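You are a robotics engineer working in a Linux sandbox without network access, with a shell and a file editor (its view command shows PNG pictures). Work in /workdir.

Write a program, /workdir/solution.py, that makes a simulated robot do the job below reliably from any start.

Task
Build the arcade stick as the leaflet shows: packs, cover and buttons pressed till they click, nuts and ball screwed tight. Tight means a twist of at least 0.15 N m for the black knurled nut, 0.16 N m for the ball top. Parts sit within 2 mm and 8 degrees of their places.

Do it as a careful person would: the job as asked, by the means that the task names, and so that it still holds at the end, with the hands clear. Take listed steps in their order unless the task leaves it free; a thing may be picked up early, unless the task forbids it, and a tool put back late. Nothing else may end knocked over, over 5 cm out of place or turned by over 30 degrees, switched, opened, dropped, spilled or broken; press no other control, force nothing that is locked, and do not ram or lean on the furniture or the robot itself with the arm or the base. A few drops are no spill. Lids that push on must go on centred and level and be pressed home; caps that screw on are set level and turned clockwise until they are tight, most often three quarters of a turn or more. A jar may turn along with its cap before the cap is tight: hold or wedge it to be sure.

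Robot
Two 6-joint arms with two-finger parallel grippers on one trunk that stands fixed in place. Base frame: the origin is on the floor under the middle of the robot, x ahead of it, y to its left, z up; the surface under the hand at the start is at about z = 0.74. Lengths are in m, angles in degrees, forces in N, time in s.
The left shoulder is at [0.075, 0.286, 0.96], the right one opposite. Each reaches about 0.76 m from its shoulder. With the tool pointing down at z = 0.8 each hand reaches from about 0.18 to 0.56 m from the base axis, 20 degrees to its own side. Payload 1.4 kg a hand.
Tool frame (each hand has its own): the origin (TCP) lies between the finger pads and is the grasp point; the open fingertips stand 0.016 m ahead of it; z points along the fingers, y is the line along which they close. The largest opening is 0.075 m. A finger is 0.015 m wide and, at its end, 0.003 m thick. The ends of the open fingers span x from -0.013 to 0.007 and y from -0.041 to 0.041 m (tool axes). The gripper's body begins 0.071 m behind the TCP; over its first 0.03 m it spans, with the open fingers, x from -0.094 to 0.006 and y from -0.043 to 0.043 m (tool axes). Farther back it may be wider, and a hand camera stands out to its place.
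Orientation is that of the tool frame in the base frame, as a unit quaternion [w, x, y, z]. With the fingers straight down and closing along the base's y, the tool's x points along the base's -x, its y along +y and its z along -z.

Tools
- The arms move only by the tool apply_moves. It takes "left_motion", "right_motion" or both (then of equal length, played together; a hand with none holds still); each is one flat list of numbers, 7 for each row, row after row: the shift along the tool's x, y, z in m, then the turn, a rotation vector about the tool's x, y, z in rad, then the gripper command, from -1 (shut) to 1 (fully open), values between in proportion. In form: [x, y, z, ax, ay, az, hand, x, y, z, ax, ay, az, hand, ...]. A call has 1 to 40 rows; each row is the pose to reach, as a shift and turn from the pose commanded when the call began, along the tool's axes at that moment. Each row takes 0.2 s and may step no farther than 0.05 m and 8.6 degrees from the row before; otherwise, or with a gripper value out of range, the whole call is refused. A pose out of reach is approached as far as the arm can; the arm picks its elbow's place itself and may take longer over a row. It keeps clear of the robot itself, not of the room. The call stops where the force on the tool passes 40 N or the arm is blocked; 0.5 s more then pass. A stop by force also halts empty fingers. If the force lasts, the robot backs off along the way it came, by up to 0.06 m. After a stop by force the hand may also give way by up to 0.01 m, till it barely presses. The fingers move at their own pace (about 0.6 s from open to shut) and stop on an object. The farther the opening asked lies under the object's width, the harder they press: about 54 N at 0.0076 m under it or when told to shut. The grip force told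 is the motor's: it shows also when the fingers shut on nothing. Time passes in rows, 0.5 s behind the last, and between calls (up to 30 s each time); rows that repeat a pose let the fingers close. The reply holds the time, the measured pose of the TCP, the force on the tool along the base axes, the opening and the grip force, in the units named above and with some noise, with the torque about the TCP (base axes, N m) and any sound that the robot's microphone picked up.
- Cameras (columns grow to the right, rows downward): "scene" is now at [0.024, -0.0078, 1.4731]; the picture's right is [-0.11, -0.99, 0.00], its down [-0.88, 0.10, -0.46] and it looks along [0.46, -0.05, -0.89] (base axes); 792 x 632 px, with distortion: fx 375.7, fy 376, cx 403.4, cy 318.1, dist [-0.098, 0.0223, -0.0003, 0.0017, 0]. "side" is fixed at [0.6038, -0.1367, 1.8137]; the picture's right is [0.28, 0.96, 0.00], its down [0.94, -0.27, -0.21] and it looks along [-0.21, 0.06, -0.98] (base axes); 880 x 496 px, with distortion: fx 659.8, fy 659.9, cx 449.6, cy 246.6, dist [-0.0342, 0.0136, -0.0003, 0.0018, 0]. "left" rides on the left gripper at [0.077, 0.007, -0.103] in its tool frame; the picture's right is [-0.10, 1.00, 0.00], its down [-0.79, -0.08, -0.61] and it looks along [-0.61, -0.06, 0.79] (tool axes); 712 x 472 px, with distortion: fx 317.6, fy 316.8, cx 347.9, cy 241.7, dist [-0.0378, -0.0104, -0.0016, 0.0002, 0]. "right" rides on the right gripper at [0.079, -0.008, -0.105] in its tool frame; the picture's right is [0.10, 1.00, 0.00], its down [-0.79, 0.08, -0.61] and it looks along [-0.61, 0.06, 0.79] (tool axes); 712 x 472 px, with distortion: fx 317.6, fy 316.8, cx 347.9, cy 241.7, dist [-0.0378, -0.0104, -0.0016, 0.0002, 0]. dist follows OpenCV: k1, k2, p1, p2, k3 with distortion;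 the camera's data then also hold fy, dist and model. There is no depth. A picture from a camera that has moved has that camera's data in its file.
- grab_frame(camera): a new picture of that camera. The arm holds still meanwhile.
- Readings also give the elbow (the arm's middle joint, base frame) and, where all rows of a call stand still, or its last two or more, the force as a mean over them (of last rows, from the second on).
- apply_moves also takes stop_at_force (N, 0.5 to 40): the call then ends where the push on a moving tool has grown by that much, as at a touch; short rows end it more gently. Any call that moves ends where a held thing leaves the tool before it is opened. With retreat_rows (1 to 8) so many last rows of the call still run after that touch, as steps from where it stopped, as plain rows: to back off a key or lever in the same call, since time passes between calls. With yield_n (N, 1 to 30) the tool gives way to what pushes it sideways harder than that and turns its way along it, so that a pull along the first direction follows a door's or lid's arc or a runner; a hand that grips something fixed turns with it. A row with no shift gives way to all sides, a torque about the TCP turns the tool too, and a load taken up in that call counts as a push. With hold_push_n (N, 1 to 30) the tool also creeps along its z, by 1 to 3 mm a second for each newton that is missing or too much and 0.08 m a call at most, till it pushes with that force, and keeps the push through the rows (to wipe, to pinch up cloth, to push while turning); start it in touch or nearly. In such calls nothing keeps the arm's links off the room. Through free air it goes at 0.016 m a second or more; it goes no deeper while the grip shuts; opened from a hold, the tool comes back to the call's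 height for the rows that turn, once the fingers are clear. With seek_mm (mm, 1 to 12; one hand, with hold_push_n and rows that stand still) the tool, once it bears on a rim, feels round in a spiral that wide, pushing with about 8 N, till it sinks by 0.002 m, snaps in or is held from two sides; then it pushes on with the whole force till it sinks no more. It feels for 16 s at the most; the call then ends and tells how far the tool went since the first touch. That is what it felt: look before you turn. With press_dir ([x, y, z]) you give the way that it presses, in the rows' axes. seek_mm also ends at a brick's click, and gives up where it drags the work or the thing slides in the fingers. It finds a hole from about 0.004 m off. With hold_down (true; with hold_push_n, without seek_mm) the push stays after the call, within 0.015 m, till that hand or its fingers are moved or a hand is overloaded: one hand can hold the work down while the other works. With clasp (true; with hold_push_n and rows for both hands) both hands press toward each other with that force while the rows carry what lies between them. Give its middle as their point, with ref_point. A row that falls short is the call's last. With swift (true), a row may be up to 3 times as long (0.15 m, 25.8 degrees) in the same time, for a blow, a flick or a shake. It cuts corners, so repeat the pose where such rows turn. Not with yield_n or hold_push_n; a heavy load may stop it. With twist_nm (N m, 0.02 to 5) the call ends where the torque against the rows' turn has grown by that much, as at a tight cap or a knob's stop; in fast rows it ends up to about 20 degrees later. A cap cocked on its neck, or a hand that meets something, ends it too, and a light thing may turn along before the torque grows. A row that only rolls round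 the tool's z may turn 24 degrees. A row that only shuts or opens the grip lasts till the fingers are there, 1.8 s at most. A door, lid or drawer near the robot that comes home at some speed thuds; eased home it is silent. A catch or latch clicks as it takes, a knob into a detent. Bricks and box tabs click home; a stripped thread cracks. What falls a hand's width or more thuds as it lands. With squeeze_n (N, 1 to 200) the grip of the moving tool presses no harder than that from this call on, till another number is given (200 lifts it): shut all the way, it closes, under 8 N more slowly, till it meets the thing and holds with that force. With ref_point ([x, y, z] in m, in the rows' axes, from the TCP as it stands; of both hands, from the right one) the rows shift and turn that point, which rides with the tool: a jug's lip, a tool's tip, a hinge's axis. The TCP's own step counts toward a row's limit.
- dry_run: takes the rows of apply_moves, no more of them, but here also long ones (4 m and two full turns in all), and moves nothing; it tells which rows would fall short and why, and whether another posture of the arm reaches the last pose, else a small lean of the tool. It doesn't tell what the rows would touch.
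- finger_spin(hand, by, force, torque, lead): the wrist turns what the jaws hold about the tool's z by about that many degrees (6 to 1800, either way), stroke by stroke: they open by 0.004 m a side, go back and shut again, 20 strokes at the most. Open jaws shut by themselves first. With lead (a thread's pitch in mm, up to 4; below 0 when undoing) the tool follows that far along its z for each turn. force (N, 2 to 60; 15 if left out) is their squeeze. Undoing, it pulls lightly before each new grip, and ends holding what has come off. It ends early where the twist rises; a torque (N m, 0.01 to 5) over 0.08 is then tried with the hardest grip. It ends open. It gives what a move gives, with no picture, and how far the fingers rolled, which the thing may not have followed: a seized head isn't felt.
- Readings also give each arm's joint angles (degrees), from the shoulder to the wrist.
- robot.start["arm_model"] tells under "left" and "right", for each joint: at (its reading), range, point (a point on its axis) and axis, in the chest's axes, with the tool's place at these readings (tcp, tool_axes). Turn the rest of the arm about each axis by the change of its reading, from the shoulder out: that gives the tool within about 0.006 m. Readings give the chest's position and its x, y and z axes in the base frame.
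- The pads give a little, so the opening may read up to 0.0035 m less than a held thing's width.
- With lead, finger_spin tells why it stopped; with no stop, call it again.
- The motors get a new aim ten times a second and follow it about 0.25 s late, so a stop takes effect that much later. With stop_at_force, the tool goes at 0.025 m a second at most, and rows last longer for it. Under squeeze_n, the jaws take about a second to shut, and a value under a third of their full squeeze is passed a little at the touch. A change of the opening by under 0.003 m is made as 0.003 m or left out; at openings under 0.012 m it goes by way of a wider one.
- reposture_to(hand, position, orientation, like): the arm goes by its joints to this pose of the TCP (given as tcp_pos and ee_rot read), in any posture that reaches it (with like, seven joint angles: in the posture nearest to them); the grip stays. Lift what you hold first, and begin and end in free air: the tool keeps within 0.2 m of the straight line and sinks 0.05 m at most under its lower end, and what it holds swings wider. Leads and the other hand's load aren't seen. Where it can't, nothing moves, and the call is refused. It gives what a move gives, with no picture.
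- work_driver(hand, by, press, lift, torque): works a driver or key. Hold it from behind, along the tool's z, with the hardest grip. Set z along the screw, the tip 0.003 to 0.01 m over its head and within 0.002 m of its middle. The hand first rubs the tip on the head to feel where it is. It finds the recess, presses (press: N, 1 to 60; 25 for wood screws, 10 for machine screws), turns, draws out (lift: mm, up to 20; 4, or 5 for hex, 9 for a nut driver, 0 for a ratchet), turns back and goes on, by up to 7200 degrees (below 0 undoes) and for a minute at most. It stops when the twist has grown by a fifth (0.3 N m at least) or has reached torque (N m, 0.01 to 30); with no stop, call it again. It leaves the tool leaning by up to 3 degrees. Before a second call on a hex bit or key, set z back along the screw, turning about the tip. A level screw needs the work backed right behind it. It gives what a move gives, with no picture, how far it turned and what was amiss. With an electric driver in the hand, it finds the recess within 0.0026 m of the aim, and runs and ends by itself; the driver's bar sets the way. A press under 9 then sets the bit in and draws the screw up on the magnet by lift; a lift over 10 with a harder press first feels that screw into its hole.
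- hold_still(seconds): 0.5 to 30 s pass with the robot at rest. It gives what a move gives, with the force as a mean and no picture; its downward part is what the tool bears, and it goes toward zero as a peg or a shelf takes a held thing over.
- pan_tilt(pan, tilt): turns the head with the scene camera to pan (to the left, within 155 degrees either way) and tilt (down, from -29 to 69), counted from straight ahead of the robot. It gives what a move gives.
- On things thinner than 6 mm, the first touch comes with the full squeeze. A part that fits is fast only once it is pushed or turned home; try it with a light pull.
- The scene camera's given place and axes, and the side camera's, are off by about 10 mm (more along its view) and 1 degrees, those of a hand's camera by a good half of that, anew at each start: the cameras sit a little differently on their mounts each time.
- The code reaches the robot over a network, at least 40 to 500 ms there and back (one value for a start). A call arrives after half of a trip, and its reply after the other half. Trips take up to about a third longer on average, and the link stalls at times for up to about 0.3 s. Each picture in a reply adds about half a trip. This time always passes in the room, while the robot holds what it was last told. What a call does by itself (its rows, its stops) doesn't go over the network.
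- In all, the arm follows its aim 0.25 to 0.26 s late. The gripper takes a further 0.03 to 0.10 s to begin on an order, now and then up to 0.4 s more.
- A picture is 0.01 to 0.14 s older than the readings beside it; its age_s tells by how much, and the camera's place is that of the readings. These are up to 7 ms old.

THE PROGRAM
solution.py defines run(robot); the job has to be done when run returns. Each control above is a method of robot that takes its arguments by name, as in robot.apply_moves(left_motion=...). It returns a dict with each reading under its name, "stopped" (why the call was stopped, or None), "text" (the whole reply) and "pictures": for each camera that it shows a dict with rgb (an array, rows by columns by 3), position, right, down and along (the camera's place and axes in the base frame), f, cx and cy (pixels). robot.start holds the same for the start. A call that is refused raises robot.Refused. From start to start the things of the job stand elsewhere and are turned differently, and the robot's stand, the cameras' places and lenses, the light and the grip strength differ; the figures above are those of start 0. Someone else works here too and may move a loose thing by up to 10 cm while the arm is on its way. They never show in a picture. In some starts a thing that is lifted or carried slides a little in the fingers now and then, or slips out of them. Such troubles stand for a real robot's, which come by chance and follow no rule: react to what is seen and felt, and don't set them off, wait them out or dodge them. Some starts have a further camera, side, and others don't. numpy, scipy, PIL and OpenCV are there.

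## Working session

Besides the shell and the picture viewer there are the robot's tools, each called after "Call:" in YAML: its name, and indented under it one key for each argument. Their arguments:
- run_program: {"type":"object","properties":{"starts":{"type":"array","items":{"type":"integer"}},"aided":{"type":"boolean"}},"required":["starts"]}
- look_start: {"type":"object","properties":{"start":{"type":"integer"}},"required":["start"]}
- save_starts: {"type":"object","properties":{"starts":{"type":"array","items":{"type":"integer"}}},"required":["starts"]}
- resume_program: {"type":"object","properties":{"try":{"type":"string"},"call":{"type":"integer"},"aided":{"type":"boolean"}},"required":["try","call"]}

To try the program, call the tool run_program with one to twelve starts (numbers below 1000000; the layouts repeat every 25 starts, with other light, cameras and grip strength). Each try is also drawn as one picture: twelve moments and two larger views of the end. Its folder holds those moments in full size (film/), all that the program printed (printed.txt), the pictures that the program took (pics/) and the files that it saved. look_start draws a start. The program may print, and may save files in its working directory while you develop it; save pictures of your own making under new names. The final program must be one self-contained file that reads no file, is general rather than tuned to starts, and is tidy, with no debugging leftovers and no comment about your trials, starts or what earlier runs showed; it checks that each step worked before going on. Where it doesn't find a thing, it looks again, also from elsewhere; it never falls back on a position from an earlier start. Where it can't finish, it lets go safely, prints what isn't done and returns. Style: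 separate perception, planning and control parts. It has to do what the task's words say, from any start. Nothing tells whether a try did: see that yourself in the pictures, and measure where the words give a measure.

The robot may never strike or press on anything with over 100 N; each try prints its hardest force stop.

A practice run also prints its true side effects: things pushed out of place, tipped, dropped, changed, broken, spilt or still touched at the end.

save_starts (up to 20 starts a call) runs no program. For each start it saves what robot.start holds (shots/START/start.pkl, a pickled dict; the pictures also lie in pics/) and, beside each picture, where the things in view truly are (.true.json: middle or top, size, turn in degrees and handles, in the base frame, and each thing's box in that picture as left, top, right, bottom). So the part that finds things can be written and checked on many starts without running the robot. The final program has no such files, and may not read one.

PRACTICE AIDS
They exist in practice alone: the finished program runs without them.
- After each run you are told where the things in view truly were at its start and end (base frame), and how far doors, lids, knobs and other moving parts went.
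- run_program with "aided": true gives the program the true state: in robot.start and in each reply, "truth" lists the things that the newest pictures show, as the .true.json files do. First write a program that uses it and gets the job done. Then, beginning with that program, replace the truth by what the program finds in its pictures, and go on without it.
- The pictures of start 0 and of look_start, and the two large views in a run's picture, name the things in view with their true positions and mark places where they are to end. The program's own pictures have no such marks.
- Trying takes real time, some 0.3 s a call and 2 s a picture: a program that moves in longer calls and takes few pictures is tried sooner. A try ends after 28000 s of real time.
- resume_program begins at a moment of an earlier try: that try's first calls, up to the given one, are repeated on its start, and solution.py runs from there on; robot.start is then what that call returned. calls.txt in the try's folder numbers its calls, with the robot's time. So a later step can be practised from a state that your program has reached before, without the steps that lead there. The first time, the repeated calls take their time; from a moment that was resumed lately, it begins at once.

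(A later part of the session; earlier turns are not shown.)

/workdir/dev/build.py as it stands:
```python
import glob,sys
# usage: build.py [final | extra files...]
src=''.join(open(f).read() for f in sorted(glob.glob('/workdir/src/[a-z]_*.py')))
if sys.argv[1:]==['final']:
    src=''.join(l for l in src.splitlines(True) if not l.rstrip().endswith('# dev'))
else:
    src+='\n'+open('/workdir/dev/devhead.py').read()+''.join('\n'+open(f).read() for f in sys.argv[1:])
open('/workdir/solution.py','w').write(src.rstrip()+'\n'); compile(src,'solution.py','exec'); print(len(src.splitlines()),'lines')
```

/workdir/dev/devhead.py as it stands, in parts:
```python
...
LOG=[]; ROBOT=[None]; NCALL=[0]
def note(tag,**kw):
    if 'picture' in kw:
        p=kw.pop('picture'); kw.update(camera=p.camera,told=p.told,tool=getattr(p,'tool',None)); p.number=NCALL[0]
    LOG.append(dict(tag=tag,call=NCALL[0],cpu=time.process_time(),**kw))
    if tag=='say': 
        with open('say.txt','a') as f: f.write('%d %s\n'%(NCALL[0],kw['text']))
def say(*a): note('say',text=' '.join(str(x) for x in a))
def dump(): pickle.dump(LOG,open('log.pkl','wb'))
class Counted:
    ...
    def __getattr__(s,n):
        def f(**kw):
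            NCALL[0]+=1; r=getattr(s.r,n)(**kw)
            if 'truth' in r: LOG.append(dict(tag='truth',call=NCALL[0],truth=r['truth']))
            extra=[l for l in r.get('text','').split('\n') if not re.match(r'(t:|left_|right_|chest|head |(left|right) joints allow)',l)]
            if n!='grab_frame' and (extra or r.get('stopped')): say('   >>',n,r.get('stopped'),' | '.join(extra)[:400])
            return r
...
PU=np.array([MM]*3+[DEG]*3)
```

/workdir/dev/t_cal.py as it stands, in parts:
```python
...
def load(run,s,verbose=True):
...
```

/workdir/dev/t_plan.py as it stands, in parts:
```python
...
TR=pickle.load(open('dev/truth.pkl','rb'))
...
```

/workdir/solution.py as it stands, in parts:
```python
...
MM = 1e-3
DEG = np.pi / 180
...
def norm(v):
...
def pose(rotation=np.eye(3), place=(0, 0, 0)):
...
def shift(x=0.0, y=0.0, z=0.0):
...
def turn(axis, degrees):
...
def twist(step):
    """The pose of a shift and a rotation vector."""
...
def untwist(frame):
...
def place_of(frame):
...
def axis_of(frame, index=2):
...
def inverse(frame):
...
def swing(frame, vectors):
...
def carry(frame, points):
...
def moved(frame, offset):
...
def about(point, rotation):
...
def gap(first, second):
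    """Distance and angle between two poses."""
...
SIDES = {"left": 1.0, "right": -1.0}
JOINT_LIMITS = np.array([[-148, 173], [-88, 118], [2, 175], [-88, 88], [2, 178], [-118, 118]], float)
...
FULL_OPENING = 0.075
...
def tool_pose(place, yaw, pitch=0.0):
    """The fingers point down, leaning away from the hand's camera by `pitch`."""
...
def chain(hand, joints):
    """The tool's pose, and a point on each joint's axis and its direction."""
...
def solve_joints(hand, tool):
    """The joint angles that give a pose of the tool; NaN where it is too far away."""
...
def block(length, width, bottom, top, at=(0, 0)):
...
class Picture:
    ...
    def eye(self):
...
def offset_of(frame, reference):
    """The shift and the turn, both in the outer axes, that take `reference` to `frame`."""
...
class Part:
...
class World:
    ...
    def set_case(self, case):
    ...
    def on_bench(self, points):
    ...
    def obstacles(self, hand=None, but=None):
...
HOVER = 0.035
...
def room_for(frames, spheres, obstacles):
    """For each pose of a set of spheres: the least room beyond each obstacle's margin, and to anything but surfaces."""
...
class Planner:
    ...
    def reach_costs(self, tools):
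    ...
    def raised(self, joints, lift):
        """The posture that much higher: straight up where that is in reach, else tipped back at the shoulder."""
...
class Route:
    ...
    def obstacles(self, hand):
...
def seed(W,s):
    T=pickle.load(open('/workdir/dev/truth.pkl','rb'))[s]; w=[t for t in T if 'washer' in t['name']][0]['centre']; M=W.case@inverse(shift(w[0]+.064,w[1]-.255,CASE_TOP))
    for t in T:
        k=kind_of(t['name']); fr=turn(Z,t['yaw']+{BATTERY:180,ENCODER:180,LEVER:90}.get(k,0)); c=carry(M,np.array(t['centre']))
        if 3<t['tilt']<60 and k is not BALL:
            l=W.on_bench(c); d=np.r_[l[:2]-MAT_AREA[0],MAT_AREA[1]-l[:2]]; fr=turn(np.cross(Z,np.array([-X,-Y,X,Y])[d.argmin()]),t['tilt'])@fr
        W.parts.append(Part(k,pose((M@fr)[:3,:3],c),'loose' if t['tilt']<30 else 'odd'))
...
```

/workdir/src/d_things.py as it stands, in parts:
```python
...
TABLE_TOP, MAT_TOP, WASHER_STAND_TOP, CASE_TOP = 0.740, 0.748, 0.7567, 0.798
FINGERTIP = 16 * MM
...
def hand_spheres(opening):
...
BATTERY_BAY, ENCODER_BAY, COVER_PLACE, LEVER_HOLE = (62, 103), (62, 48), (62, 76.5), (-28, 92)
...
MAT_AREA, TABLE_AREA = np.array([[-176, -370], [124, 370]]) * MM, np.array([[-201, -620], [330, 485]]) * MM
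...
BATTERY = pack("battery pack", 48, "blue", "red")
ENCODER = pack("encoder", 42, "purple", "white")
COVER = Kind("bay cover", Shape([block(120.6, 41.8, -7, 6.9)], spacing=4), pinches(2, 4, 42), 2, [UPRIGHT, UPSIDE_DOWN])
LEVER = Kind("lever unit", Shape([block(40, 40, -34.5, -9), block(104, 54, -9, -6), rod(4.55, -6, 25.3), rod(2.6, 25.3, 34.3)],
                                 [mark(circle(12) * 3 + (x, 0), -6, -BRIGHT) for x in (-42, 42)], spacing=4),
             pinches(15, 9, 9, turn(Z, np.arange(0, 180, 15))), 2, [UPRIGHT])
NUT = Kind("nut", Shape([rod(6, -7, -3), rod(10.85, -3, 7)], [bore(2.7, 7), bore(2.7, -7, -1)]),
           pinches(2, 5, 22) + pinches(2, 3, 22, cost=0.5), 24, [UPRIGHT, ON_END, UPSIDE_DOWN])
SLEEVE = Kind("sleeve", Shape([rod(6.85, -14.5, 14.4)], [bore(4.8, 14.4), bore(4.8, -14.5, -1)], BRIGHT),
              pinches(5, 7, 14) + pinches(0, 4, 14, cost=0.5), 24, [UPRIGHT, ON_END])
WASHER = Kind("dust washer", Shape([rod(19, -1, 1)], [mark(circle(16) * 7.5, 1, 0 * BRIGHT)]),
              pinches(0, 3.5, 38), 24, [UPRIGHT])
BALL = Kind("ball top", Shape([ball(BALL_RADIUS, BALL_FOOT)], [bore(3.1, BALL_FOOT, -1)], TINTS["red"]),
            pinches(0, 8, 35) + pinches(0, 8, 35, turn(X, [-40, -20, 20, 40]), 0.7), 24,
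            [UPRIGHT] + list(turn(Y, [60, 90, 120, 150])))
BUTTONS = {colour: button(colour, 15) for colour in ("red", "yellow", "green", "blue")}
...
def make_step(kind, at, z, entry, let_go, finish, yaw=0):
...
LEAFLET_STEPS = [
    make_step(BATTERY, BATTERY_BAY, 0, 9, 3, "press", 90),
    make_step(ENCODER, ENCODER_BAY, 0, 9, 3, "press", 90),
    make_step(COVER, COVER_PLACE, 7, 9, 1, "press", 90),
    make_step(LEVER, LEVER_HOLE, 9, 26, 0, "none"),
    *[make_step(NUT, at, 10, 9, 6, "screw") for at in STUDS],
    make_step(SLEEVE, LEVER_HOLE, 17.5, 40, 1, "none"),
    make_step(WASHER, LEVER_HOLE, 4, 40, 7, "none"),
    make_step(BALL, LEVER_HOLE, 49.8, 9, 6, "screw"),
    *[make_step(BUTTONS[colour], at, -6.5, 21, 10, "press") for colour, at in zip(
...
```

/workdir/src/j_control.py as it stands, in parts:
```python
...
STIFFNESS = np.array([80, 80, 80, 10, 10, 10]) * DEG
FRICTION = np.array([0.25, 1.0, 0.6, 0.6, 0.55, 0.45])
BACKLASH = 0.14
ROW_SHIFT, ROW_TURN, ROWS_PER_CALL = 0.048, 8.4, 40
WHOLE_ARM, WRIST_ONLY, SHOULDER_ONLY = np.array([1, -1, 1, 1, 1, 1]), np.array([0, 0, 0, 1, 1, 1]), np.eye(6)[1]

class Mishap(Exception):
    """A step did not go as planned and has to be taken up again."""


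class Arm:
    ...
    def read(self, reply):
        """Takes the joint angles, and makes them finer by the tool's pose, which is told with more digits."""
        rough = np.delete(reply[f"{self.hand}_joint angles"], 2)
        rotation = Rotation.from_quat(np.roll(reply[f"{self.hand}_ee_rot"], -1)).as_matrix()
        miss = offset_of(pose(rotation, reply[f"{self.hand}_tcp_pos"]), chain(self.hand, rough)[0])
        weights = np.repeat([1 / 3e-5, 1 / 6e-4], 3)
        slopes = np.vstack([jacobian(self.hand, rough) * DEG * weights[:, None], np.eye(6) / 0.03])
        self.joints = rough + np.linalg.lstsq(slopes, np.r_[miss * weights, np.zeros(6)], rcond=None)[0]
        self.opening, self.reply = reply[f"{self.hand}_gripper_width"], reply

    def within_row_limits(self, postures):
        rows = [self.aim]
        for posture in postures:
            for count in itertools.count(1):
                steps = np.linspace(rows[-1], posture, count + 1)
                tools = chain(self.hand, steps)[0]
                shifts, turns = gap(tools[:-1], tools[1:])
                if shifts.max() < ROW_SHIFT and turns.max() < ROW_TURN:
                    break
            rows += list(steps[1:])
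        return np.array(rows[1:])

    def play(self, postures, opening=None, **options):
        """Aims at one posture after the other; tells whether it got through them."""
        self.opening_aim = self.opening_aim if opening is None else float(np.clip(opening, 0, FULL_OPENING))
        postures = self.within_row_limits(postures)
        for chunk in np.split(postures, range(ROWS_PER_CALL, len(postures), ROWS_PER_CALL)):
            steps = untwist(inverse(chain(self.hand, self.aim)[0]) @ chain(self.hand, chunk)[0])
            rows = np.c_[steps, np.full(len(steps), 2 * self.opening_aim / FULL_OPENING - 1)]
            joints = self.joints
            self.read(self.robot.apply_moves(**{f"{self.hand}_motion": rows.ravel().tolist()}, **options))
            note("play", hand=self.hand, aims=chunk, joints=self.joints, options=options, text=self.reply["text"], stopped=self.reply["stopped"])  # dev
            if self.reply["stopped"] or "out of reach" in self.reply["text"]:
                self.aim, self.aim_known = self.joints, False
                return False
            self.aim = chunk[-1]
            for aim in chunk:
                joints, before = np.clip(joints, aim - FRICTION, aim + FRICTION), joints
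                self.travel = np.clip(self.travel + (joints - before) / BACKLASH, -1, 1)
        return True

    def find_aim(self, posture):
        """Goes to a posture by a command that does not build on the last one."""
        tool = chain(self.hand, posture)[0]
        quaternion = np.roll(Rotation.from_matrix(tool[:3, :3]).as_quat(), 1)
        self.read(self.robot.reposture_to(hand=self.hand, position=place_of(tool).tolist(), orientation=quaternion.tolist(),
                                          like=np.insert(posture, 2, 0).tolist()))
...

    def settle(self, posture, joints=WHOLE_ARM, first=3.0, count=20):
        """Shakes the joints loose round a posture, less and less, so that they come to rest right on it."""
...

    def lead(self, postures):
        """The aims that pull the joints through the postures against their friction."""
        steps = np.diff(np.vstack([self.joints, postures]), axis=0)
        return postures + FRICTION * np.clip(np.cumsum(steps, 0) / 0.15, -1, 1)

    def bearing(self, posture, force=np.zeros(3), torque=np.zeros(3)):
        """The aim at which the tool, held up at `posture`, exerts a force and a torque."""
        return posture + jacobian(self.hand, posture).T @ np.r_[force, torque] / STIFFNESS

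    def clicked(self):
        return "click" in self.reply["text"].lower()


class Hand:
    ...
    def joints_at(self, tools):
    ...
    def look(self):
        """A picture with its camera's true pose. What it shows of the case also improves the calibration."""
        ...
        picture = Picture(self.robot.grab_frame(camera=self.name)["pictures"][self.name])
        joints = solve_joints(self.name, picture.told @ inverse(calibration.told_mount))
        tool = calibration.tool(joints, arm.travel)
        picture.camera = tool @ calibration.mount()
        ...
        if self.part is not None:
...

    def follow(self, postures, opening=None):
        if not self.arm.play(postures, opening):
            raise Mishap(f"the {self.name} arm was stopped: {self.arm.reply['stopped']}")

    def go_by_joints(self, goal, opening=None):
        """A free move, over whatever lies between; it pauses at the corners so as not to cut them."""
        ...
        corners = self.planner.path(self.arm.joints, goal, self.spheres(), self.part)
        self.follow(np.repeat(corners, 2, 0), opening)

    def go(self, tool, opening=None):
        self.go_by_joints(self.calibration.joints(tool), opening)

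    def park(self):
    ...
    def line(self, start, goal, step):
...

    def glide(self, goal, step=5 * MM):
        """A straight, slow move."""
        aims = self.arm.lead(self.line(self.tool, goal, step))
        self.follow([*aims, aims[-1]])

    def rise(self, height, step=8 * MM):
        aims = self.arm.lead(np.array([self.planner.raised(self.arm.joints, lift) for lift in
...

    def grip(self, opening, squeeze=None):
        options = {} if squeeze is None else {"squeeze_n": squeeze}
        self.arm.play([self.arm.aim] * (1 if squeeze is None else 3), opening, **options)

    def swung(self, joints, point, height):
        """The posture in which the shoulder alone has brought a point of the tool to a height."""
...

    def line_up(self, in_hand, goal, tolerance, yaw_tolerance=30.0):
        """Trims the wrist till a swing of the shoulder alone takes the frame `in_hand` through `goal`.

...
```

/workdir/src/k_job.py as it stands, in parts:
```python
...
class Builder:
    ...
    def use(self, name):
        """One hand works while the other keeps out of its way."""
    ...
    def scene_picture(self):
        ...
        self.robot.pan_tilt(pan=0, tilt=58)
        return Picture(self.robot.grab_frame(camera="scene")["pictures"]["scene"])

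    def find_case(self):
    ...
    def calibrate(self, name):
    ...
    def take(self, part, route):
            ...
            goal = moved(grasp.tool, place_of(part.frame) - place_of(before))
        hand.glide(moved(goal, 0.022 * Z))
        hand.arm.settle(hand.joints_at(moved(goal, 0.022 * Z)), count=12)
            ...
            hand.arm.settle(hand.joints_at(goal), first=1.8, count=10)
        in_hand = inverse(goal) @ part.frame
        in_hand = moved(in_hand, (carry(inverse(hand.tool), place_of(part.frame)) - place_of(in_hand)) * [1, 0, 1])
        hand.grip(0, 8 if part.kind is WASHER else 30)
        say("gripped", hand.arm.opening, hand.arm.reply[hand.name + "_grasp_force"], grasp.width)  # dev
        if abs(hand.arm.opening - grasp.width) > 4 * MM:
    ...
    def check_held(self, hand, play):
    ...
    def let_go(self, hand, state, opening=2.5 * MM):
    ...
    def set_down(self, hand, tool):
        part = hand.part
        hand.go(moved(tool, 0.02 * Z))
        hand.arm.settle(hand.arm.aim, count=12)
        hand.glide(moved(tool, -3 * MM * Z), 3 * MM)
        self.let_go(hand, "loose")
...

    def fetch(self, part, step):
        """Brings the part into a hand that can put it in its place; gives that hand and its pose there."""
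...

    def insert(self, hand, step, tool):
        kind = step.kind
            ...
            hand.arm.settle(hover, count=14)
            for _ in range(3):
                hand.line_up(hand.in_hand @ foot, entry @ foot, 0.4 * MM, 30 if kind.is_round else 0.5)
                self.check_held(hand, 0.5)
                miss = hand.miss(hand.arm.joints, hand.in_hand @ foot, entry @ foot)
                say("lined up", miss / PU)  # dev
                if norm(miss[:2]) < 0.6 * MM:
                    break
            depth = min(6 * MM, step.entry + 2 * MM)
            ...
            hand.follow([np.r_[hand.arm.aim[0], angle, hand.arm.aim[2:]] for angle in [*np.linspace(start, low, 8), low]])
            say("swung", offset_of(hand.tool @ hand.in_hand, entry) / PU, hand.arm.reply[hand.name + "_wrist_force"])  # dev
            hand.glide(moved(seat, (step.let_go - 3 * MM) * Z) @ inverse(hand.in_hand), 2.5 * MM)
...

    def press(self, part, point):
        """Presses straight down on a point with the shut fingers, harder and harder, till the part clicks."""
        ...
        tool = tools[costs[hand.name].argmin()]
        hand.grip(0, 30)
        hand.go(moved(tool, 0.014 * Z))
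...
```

```bash
cd /workdir && python3 - <<'E'
p='src/j_control.py'; s=open(p).read()
s=s.replace('''FRICTION = np.array([0.25, 1.0, 0.6, 0.6, 0.55, 0.45])
''','''FRICTION = np.array([0.27, 0.9, 0.58, 0.66, 0.58, 0.38])
SAG = np.array([0.0, 0.15, 0.08, 0.06, 0.0, 0.02])
''')
s=s.replace("ROW_SHIFT, ROW_TURN, ROWS_PER_CALL = 0.048, 8.4, 40","ROW_SHIFT, ROW_TURN, SWIFT_TURN, ROWS_PER_CALL = 0.048, 8.4, 20.0, 40")
s=s.replace("def within_row_limits(self, postures):","def within_row_limits(self, postures, most_turn):").replace("turns.max() < ROW_TURN","turns.max() < most_turn")
s=s.replace("postures = self.within_row_limits(postures)",'postures = self.within_row_limits(postures, SWIFT_TURN if options.get("swift") else ROW_TURN)')
a=s.index("    def play(self"); b=s.index("    def find_aim")
s=s[:a]+'''    def play(self, postures, opening=None, **options):
        """Aims at one posture after the other; tells whether it got through them."""
        self.opening_aim = self.opening_aim if opening is None else float(np.clip(opening, 0, FULL_OPENING))
        postures = self.within_row_limits(postures, SWIFT_TURN if options.get("swift") else ROW_TURN)
        for chunk in np.split(postures, range(ROWS_PER_CALL, len(postures), ROWS_PER_CALL)):
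            steps = untwist(inverse(chain(self.hand, self.aim)[0]) @ chain(self.hand, chunk)[0])
            rows = np.c_[steps, np.full(len(steps), 2 * self.opening_aim / FULL_OPENING - 1)]
            joints = self.joints
            self.read(self.robot.apply_moves(**{f"{self.hand}_motion": rows.ravel().tolist()}, **options))
            note("play", hand=self.hand, aims=chunk, joints=self.joints, options=options, text=self.reply["text"], stopped=self.reply["stopped"])  # dev
            if self.reply["stopped"] or "out of reach" in self.reply["text"]:
                self.aim, self.aim_known = self.joints, False
                return False
            self.aim = chunk[-1]
            for aim in chunk:
                joints, before = np.clip(joints, aim - FRICTION, aim + FRICTION), joints
                self.travel = np.clip(self.travel + (joints - before) / BACKLASH, -1, 1)
        return True

'''+s[b:]
a=s.index("    def settle(self"); b=s.index("    def bearing")
s=s[:a]+'''    def lead(self, postures):
        """The aims that pull the joints through the postures against their friction."""
        steps = np.diff(np.vstack([self.joints, postures]), axis=0)
        heading, aims = np.zeros(6), []
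        for posture, step in zip(postures, steps):
            heading = np.clip(heading + step / 0.3, -1, 1)
            aims.append(posture - SAG + FRICTION * heading)
        return np.array(aims)

'''+s[b:]
s=s.replace('''class Mishap(Exception):''','''def shaken(postures, first, last):
    """Aims that swing round the postures by some times the joints' friction, so that the joints don't stick."""
    swings = np.linspace(first, last, len(postures)) * (-1) ** np.arange(len(postures))
    return postures - SAG + swings[:, None] * FRICTION * WHOLE_ARM


def settling(posture, first=1.9, count=10):
    """Aims that bring the joints to rest right on a posture."""
    return [*shaken(np.tile(posture, (count, 1)), first, 0.7), posture - SAG]


class Mishap(Exception):''')
s=s.replace('''        return "click" in self.reply["text"].lower()''','''        return any(sound in line for line in self.reply["text"].splitlines() if line.startswith("heard") for sound in ("snap", "click"))''')
s=s.replace('''        joints = solve_joints(self.name, picture.told @ inverse(calibration.told_mount))
''','''        joints = arm.joints
''')
s=s.replace('''    def follow(self, postures, opening=None):
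        if not self.arm.play(postures, opening):''','''    def follow(self, postures, opening=None, **options):
        if not self.arm.play(postures, opening, **options):''')
s=s.replace('''    def go_by_joints(self, goal, opening=None):''','''    def go_by_joints(self, goal, opening=None, settle=False):''')
s=s.replace('''        self.follow(np.repeat(corners, 2, 0), opening)

    def go(self, tool, opening=None):
        self.go_by_joints(self.calibration.joints(tool), opening)
''','''        self.follow([*np.repeat(corners, 2, 0), *(settling(goal) if settle else [])], opening, swift=self.part is None)

    def go(self, tool, opening=None, settle=False):
        self.go_by_joints(self.calibration.joints(tool), opening, settle)
''')
s=s.replace('''    def glide(self, goal, step=5 * MM):
        """A straight, slow move."""
        aims = self.arm.lead(self.line(self.tool, goal, step))
        self.follow([*aims, aims[-1]])
''','''    def glide(self, goal, step=5 * MM, settle=False):
        """A straight, slow move."""
        postures = self.line(self.tool, goal, step)
        aims = self.arm.lead(postures)
        self.follow([*aims[:-1], *settling(postures[-1])] if settle else aims)
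''')
s=s.replace('''        self.follow([*aims, aims[-1]])

    def grip''','''        self.follow(aims)

    def grip''').replace("def rise(self, height, step=8 * MM)","def rise(self, height, step=12 * MM)")
s=s.replace("[self.arm.aim] * (1 if squeeze is None else 3)","[self.arm.aim]")
a=s.index("    def line_up(self")
s=s[:a].rstrip()+"\n\n\n"
open(p,'w').write(s)

p='src/k_job.py'; s=open(p).read()
a=s.index("        hand.glide(moved(goal, 0.022 * Z))"); b=s.index("        in_hand = inverse(goal) @ part.frame")
s=s[:a]+'''        for _ in range(3):
            hand.glide(goal, 7 * MM, settle=True)
            miss = offset_of(hand.tool, goal)
            say("at grasp", miss / PU)  # dev
            if abs(miss[2]) < 2 * MM and norm(miss[:2]) < 2.5 * MM:
                break
'''+s[b:]
s=s.replace("hand.grip(0, 8 if part.kind is WASHER else 30)","hand.grip(0, 200)")
s=s.replace('''        hand.go(moved(tool, 0.02 * Z))
        hand.arm.settle(hand.arm.aim, count=12)
''','''        hand.go(moved(tool, 0.02 * Z))
''')
a=s.index("    def insert(self"); b=s.index("    def press(self")
s=s[:a]+s[b:]
a=s.index("        hand.grip(0, 30)")
s=s[:a]+'''        hand.go(moved(tool, 0.012 * Z), 0, settle=True)
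        hand.glide(moved(tool, -8 * MM * Z), 4 * MM)
        touch = hand.arm.joints
        for force in (7, 12, 17, 22, 27, 31):
            aim = hand.arm.bearing(touch, -force * Z)
            through = hand.arm.play([(hand.arm.aim + aim) / 2, aim])
            say("press", force, offset_of(hand.tool, tool) / PU, hand.arm.reply[hand.name + "_wrist_force"])  # dev
            if hand.arm.clicked() or not through:
                break
        hand.arm.play(np.linspace(hand.arm.aim, touch, 4)[1:])
        say("released", offset_of(hand.tool, tool) / PU)  # dev
        hand.rise(HOVER)
        hand.look()  # dev


'''
open(p,'w').write(s)
p='src/d_things.py'; s=open(p).read()
s=s.replace('make_step(LEVER, LEVER_HOLE, 9, 26, 0, "none")','make_step(LEVER, LEVER_HOLE, 8, 27, 0, "none")')
s=s.replace('make_step(NUT, at, 10, 9, 6, "screw")','make_step(NUT, at, 9, 10, 5, "screw")')
s=s.replace('make_step(SLEEVE, LEVER_HOLE, 17.5, 40, 1, "none")','make_step(SLEEVE, LEVER_HOLE, 16.5, 40, 32, "none")')
s=s.replace('make_step(WASHER, LEVER_HOLE, 4, 40, 7, "none")','make_step(WASHER, LEVER_HOLE, 3, 29, 20, "none")')
s=s.replace('make_step(BALL, LEVER_HOLE, 49.8, 9, 6, "screw")','make_step(BALL, LEVER_HOLE, 49, 10, 7, "screw")')
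s=s.replace('make_step(BATTERY, BATTERY_BAY, 0, 9, 3, "press", 90)','make_step(BATTERY, BATTERY_BAY, 0, 9, 3, "press", 90)')
s=s.replace("block(104, 54, -9, -6)","block(104, 54, -8, -6)").replace("block(40, 40, -34.5, -9)","block(40, 40, -34.5, -8)")
open(p,'w').write(s)
p='dev/devhead.py'; s=open(p).read()
s=s.replace("(t:|left_","(t:|stops so far|left_").replace("say('   >>',n,r.get('stopped'),' | '.join(extra)[:400])","say('   >>',n,r.get('stopped'),' | '.join(e for e in extra if not r.get('stopped') or r['stopped'] not in e)[:400])")
s=s.replace("LOG=[];","NOW=[0]; LOG=[];").replace("r=getattr(s.r,n)(**kw)","r=getattr(s.r,n)(**kw); NOW[0]=r.get('t',NOW[0])").replace("f.write('%d %s\\n'%(NCALL[0],kw['text']))","f.write('%d %.0fs %s\\n'%(NCALL[0],NOW[0],kw['text']))")
s+='''
START=int(re.search(r'start(\\d+)',os.getcwd()).group(1)) if 'start' in os.getcwd() else 0
NAMES={'lever':LEVER,'sleeve':SLEEVE,'washer':WASHER,'battery':BATTERY,'encoder':ENCODER,'cover':COVER,'nut':NUT,'ball':BALL,**{c+' button':k for c,k in BUTTONS.items()}}
def kind_of(n): return [k for s,k in NAMES.items() if s in n][0]
def seed(W,s):
    T=pickle.load(open('/workdir/dev/truth.pkl','rb'))[s]; w=[t for t in T if 'washer' in t['name']][0]['centre']; M=W.case@inverse(shift(w[0]+.066,w[1]-.255,CASE_TOP))
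    for t in T:
        k=kind_of(t['name']); fr=turn(Z,t['yaw']+{BATTERY:180,ENCODER:180,LEVER:90}.get(k,0)); c=carry(M,np.array(t['centre']))
        if 3<t['tilt']<60 and k is not BALL:
            l=W.on_bench(c); d=np.r_[l[:2]-MAT_AREA[0],MAT_AREA[1]-l[:2]]; fr=turn(np.cross(Z,np.array([-X,-Y,X,Y])[d.argmin()]),t['tilt'])@fr
        W.parts.append(Part(k,pose((M@fr)[:3,:3],c),'loose' if t['tilt']<30 else 'odd'))
def run(robot):
    robot=Counted(robot)
    try: main(robot)
    except Exception: traceback.print_exc(); say(traceback.format_exc())
    dump()
'''
open(p,'w').write(s)
E
cat > dev/e7.py <<'E'
RNG=np.random.default_rng(START)
def force(h): return h.arm.reply[h.name+'_wrist_force']
def tool_for(h,frame): return frame@inverse(h.in_hand)
def m_swing(h,entry,depth):
    lined=h.joints_at(tool_for(h,entry)); hover=h.swung(lined,place_of(h.in_hand),entry[2,3]+3.5*MM)
    h.follow([hover]+settling(hover)); say('  hover',h.miss(h.arm.joints,h.in_hand,entry)/PU)
    low=h.swung(h.arm.joints,place_of(h.in_hand),entry[2,3]-depth)[1]+FRICTION[1]
    h.follow([np.r_[h.arm.aim[0],a,h.arm.aim[2:]] for a in np.linspace(h.arm.joints[1]+.5,low,5)])
def down_path(h,entry,top,depth,n): return h.joints_at(tool_for(h,moved(entry,np.linspace(top,-depth,n)[:,None]*Z)))
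def m_shake(h,entry,depth,amp=1.6,n=16):
    q=down_path(h,entry,4*MM,depth,n); h.follow([q[0],*shaken(np.vstack([q[:1]]*4+[q]),amp,amp),q[-1]+FRICTION*np.sign(q[-1]-q[0])*.5])
def m_circle(h,entry,depth,amp=1.6,n=20):
    q=down_path(h,entry,3*MM,depth,n); q=np.vstack([q[:1]]*4+[q]); k=np.arange(len(q))[:,None]
    sw=np.cos(k*np.array([2*np.pi/3,np.pi,np.pi,np.pi,2*np.pi/3,np.pi]))*np.array([1,-1,1,1,-1,1])*amp*FRICTION
    h.follow([q[0],*(q-SAG+sw),q[-1]+FRICTION*np.sign(q[-1]-q[0])*.5])
def m_seek(h,entry,depth):
    h.glide(tool_for(h,moved(entry,3*MM*Z)),settle=True); h.glide(tool_for(h,moved(entry,-1*MM*Z)))
    d=swing(inverse(h.tool),-Z)
    h.arm.play([h.arm.aim]*3,hold_push_n=8,seek_mm=4,press_dir=d.tolist()); h.arm.aim_known=False; say('  seek',[l for l in h.arm.reply['text'].split('\n') if 'ft_torque' in l and h.name in l],force(h))
def m_tilt(h,entry,depth,kind,sides=None):
    sx,sy=RNG.choice([-1,1],2) if sides is None else sides; half=np.abs(kind.shape.corners).max(0); corner=np.array([sx*half[0],sy*half[1],kind.shape.corners[:,2].min()])
    def at(tilt,off,z): return moved(entry@about(corner,turn(Y,sx*tilt*half[1]/half[0])@turn(X,-sy*tilt)),swing(entry,np.array([-sx,-sy,0.])*off)+z*Z)
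    push=swing(entry,np.array([sx,sy,0.]))
    h.glide(tool_for(h,at(9,2.5*MM,4*MM)),settle=True)
    q=h.joints_at(tool_for(h,np.array([at(9,2.5*MM,z*MM) for z in (1,-2,-4.5)]+[at(9,0,-4*MM),at(9,0,-4*MM),at(9,0,-4*MM),at(7,0,-4.5*MM),at(4,0,-5*MM),at(2,0,-5.5*MM),at(0,0,-6*MM),at(0,0,-6*MM)])))
    q=h.arm.lead(q); lat=[0,0,0,1.5,3,3.5,3.5,3,2.5,1.5,0]; dn=[0,0,0,.5,1,1,2,3,4,4,2]
    h.follow([h.arm.bearing(a,push*l-Z*d) for a,l,d in zip(q,lat,dn)])
def pull_out(h,entry):
    if not h.arm.aim_known:
        a=h.arm; a.play([a.aim]); say('  after seek',offset_of(h.tool@h.in_hand,entry)/PU,force(h)); a.play([h.planner.raised(a.aim,z) for z in (.02,.04,.06,.075)]); a.find_aim(a.joints); h.go(tool_for(h,moved(entry,.015*Z)))
    else: h.glide(tool_for(h,moved(entry,.013*Z)),6*MM)
def trials(b,h,st,seat,methods,n,depth=6*MM):
    entry=moved(seat,st.entry*Z)
    for k in range(n):
        name=methods[k%len(methods)]; t0=NOW[0]
        {'swing':lambda:m_swing(h,entry,depth),'shake':lambda:m_shake(h,entry,depth),'shake2':lambda:m_shake(h,entry,depth,2.3),'circle':lambda:m_circle(h,entry,depth),'circle2':lambda:m_circle(h,entry,depth,2.3),
         'seek':lambda:m_seek(h,entry,depth),'tilt':lambda:m_tilt(h,entry,depth,st.kind)}[name]()
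        e=offset_of(h.tool@h.in_hand,entry)/PU; t=NOW[0]-t0; f=force(h); h.look(); tr=[x for x in LOG[-3:] if x['tag']=='truth'][-1]['truth']
        tr=min([x for x in tr if kind_of(x['name']) is st.kind] or [dict(centre=[0,0,0],tilt=-1)],key=lambda x:-x['centre'][2])
        say('TRIAL',st.kind.name.split()[-1],name,'%.1fs'%t,'read',e[:3],'cam',offset_of(h.tool@h.in_hand,entry)[:3]/MM,'true z %.0f tilt %d'%((tr['centre'][2]-entry[2,3])/MM,tr['tilt']),f)
        if k>=n-4 and (tr['centre'][2]-entry[2,3])<-3*MM and h.arm.aim_known or k==n-1: return
        pull_out(h,entry); b.check_held(h,1.5)
def bring(b,st):
    ps=[p for p in b.world.parts if p.kind is st.kind and p.state=='loose']; p=min(ps,key=lambda p:-p.frame[1,3]); say('=====',st.kind.name)
    h,tool=b.fetch(p,st); seat=moved(tool@h.in_hand,-st.let_go*Z); h.go(tool_for(h,moved(seat,(st.entry+.016)*Z))); b.check_held(h,1); return h,p,seat
def finish(b,h,p,st,seat):
    if not h.arm.aim_known: h.arm.play([h.planner.raised(h.arm.aim,.02)])
    else: h.glide(tool_for(h,moved(seat,(st.let_go-2*MM)*Z)))
    say('lowered',offset_of(h.tool@h.in_hand,seat)/PU)
    b.let_go(h,'mounted'); p.frame=seat; h.rise(HOVER+st.entry/2); h.look(); tell(st)
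    if st.finish=='press': b.press(p,place_of(seat)+(st.kind.shape.corners[:,2].max()+1.5*MM)*Z); tell(st)
def tell(st):
    tr=[x for x in LOG if x['tag']=='truth'][-1]['truth']; say('  truth',[(t['centre'],t['yaw'],t['tilt']) for t in tr if kind_of(t['name']) is st.kind and t['centre'][2]>.785])
def mount_lever(b):
    st=LEAFLET_STEPS[3]; h,p,seat=bring(b,st); h.glide(tool_for(h,moved(seat,.030*Z)),settle=True); h.glide(tool_for(h,moved(seat,.016*Z)))
    m_shake(h,moved(seat,.012*Z),7*MM); say('lever',offset_of(h.tool@h.in_hand,seat)/PU); finish(b,h,p,st,seat)
def screw(b,h,p,st,seat,squeeze,swift,tips):
    a=h.arm; axis=place_of(seat); entry=moved(seat,st.entry*Z)
    m_shake(h,entry,7*MM); say('on thread',offset_of(h.tool@h.in_hand,seat)/PU,force(h)); h.look(); tell(st)
    def turned(tool,ang): return about(axis,turn(Z,ang))@tool
    def span(tool,sign):
        ang=sign*np.arange(5,230,5.); ok=np.isfinite(h.planner.reach_costs(turned(tool,ang)))&(room_for(turned(tool,ang),hand_spheres(h.width+.012),b.world.obstacles(h.name,p))[0]>-.002); return ang[np.argmin(np.r_[ok,False])-1]-5*sign if ok[0] else 0
    tool=tool_for(h,moved(seat,(st.entry-5*MM)*Z)); end=span(tool,-1); q=a.lead(h.joints_at(turned(tool,np.linspace(0,end,int(-end/8)+2)[1:])))
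    h.follow([a.bearing(x,-3*Z) for x in q]); say('first stroke',end,offset_of(h.tool@h.in_hand,seat)/PU); total=-end
    yaw=np.arctan2(*axis_of(turned(tool,end),0)[1::-1])/DEG+180; tool=tool_pose(np.r_[axis[:2],CASE_TOP+tips+FINGERTIP],yaw)@shift(.001)
    back=span(tool,1); step=18 if swift else 8; ang=np.linspace(0,back,int(back/step)+2); Q=h.joints_at(turned(tool,ang)); Qb=h.joints_at(turned(tool,np.linspace(0,back,int(back/18)+2))); wide=h.width+.016; h.part=None
    def regrip(sq):
        a.play([a.aim],wide); a.play(a.lead(Qb),swift=True); e=offset_of(h.tool,turned(tool,back))/PU; a.play([a.aim],0,squeeze_n=sq); return e
    for k in range(22):
        t0=NOW[0]; e=regrip(squeeze); w=a.opening; ok=a.play(a.lead(Q[::-1][1:]),swift=swift,twist_nm=0.12)
        done=back-np.interp(-a.joints[5]*np.sign(Q[0,5]-Q[-1,5]),-Q[:,5]*np.sign(Q[0,5]-Q[-1,5]),ang); total+=done
        say('stroke',k,'%.1fs'%(NOW[0]-t0),'turned %.0f total %.0f'%(done,total),'grip err',e[:3],w,'end',offset_of(h.tool,tool)[:3]/MM,a.reply[h.name+'_ft_torque'],force(h))
        if k%3==0 or not ok: h.look(); tell(st)
        if not ok:
            a.play([a.aim],wide); h.rise(.03); a.find_aim(a.joints); h.go(moved(tool,.03*Z),wide); h.glide(tool)
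            STOPS.append(k)
            if len(STOPS)>1 and STOPS[-2]==k-1: break
    for sq,tq in ((squeeze,None),(200,.2),(200,.35),(200,.5),(200,None)):
        regrip(sq); j0=a.joints.copy(); rows=a.lead(h.joints_at(turned(tool,back-np.linspace(0,30,11)[1:])))
        ok=a.play([*rows,rows[-1],rows[-1]],**({'twist_nm':tq} if tq else {})); say('tighten',sq,tq,'dq',a.joints-j0,'lag',a.joints-rows[-1],a.reply[h.name+'_ft_torque'],force(h),a.reply[h.name+'_grasp_force']); h.look(); tell(st)
        a.play([a.aim],wide); Qb=Qb[-2:]
        if not ok: h.rise(.03); a.find_aim(a.joints); h.go(moved(turned(tool,back-20),.03*Z),wide); h.glide(turned(tool,back-20))
    h.rise(.04); h.look(); tell(st)
STOPS=[]
def main(robot):
    s=START%25; task=START//25; b=Builder(robot); b.find_case(); seed(b.world,s); del b.hands['right'],b.planners['right']; b.calibrate('left'); S=LEAFLET_STEPS
    if task in (1,2,3,4,5,6):
        st=S[{1:0,2:1,3:1,4:0,5:2,6:2}[task]]; h,p,seat=bring(b,st)
        trials(b,h,st,seat,{1:['swing','shake','tilt'],2:['circle','shake2','tilt','circle2'],3:['seek','tilt','shake'],4:['circle2','seek','circle','shake2'],5:['shake','circle','swing'],6:['circle2','shake2','seek','shake']}[task],16,4*MM if st is S[2] else 6*MM); finish(b,h,p,st,seat)
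    else:
        mount_lever(b)
        if task in (7,8): st=S[4+task-7]; h,p,seat=bring(b,st); screw(b,h,p,st,seat,{7:10,8:18}[task],True,.008)
        if task in (9,10): st=S[8]; h,p,seat=bring(b,st); screw(b,h,p,st,seat,{9:8,10:15}[task],True,.044)
        if task in (11,12):
            st=S[6]; h,p,seat=bring(b,st); m_shake(h,moved(seat,st.entry*Z),6*MM,n=10)
            if task==12: m_shake(h,moved(seat,.031*Z),5*MM); say('sleeve',offset_of(h.tool@h.in_hand,seat)/PU)
            b.let_go(h,'mounted'); p.frame=seat; h.rise(.03); h.look(); tell(st)
            st=S[7]; h,p,seat=bring(b,st); trials(b,h,st,seat,['shake','circle','swing','circle2'],12,5*MM); finish(b,h,p,st,seat)
E
python3 dev/build.py dev/e7.py; cat > dev/fake.py <<'E'
# offline smoke test: perfect arm, blank pictures, no perception
import sys,os,pickle; start=int(sys.argv[1]); d=f'/tmp/fake_start{start}'; os.makedirs(d,exist_ok=True); src=open('/workdir/solution.py').read(); st=pickle.load(open(f'/workdir/shots/{start%25}/start.pkl','rb')); TR=pickle.load(open('/workdir/dev/truth.pkl','rb'))[start%25]
os.chdir(d); open('say.txt','w').close(); exec(compile(src,'solution.py','exec'))
class Fake:
    class Refused(Exception): pass
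    def __init__(s): s.start=st; s.t=0; s.q={h:np.delete(st[h+'_joint angles'],2) for h in SIDES}; s.w={h:.075 for h in SIDES}; s.width=0
    def reply(s):
        r=dict(t=s.t,stopped=None,text='t: 0',truth=TR)
        for h in SIDES:
            T=chain(h,s.q[h])[0]; r.update({h+'_joint angles':np.insert(s.q[h],2,0),h+'_tcp_pos':place_of(T),h+'_ee_rot':np.roll(Rotation.from_matrix(T[:3,:3]).as_quat(),1),h+'_gripper_width':s.w[h],h+'_grasp_force':0,h+'_wrist_force':[0,0,0],h+'_ft_torque':[0,0,0]})
        return r
    def apply_moves(s,left_motion=None,right_motion=None,**kw):
        for h,m in (('left',left_motion),('right',right_motion)):
            if m is None: continue
            m=np.reshape(m,(-1,7)); assert len(m)<=40 and np.isfinite(m).all(); T=np.concatenate([np.eye(4)[None],twist(m[:,:6])]); d,a=gap(T[:-1],T[1:]); k=3 if kw.get('swift') else 1; assert d.max()<=.05*k and a.max()<=8.6*k
            q=solve_joints(h,chain(h,s.q[h])[0]@T[1:]); assert np.isfinite(q).all() and (q>JOINT_LIMITS[:,0]).all() and (q<JOINT_LIMITS[:,1]).all(),q
            s.q[h]=q[-1]; w=(m[-1,6]+1)/2*.075; s.w[h]=w if w>0 else (s.w[h]-.01 if s.w[h]!=s.width else s.width); s.width=s.w[h] if w<=0 else -1; s.t+=.2*len(m)+.8
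        return s.reply()
    def reposture_to(s,hand,like,**kw): s.q[hand]=np.delete(like,2); return s.reply()
    def pan_tilt(s,**kw): return s.reply()
    def grab_frame(s,camera): p=dict(st['pictures'][camera]); p['rgb']=p['rgb']*0+100; return dict(pictures={camera:p},truth=TR)
w=[t for t in TR if 'washer' in t['name']][0]['centre']
Builder.find_case=lambda s:(s.use(None),s.world.set_case(shift(w[0]+.066,w[1]-.255,CASE_TOP)))
best_shift=lambda shape,p,free,frame,*a:(0,frame); search_case=lambda p,f,g,*a:g
run(Fake()); os.system('tail -n %s say.txt | cut -c1-200'%(sys.argv[2] if len(sys.argv)>2 else 3))
E
for s in 26 76 131 176 226 301; do python3 dev/fake.py $s 3 2>&1 | tail -5; done
```

```text
1694 lines
109 161s press 31 [-61.91  29.58 -88.13   9.17  13.34  -0.85] [0, 0, 0]
110 162s released [ -2.26   0.47 -15.27   0.15   0.58   0.01]
112 164s   truth []
122 168s press 31 [-49.91   1.4  -95.88  -1.83  12.28   0.61] [0, 0, 0]
123 169s released [ -1.78   0.56 -15.63   0.18   0.51   0.02]
125 171s   truth []
92 138s press 31 [ -45.55    8.01 -107.69    0.3    12.07    0.58] [0, 0, 0]
93 140s released [ -1.39   0.59 -16.14   0.25   0.48   0.02]
95 141s   truth []
170 306s tighten 200 None dq [  0.7    5.94  -7.84   3.85  -1.02 -30.32] lag [ 0. -0.  0. -0.  0.  0.] [0, 0, 0] [0, 0, 0] 0
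171 306s   truth []
174 309s   truth []
170 305s tighten 200 None dq [  0.51   6.13  -7.12   2.94  -1.02 -30.35] lag [ 0.  0.  0. -0.  0.  0.] [0, 0, 0] [0, 0, 0] 0
171 305s   truth []
174 307s   truth []
94 145s TRIAL washer shake 5.2s read [-1.98 -0.28 -8.14] cam [-1.98 -0.28 -8.14] true z -72 tilt 0 [0, 0, 0]
95 146s lowered [-1.05  2.13 12.38  0.48  0.35 -0.21]
98 149s   truth []
```

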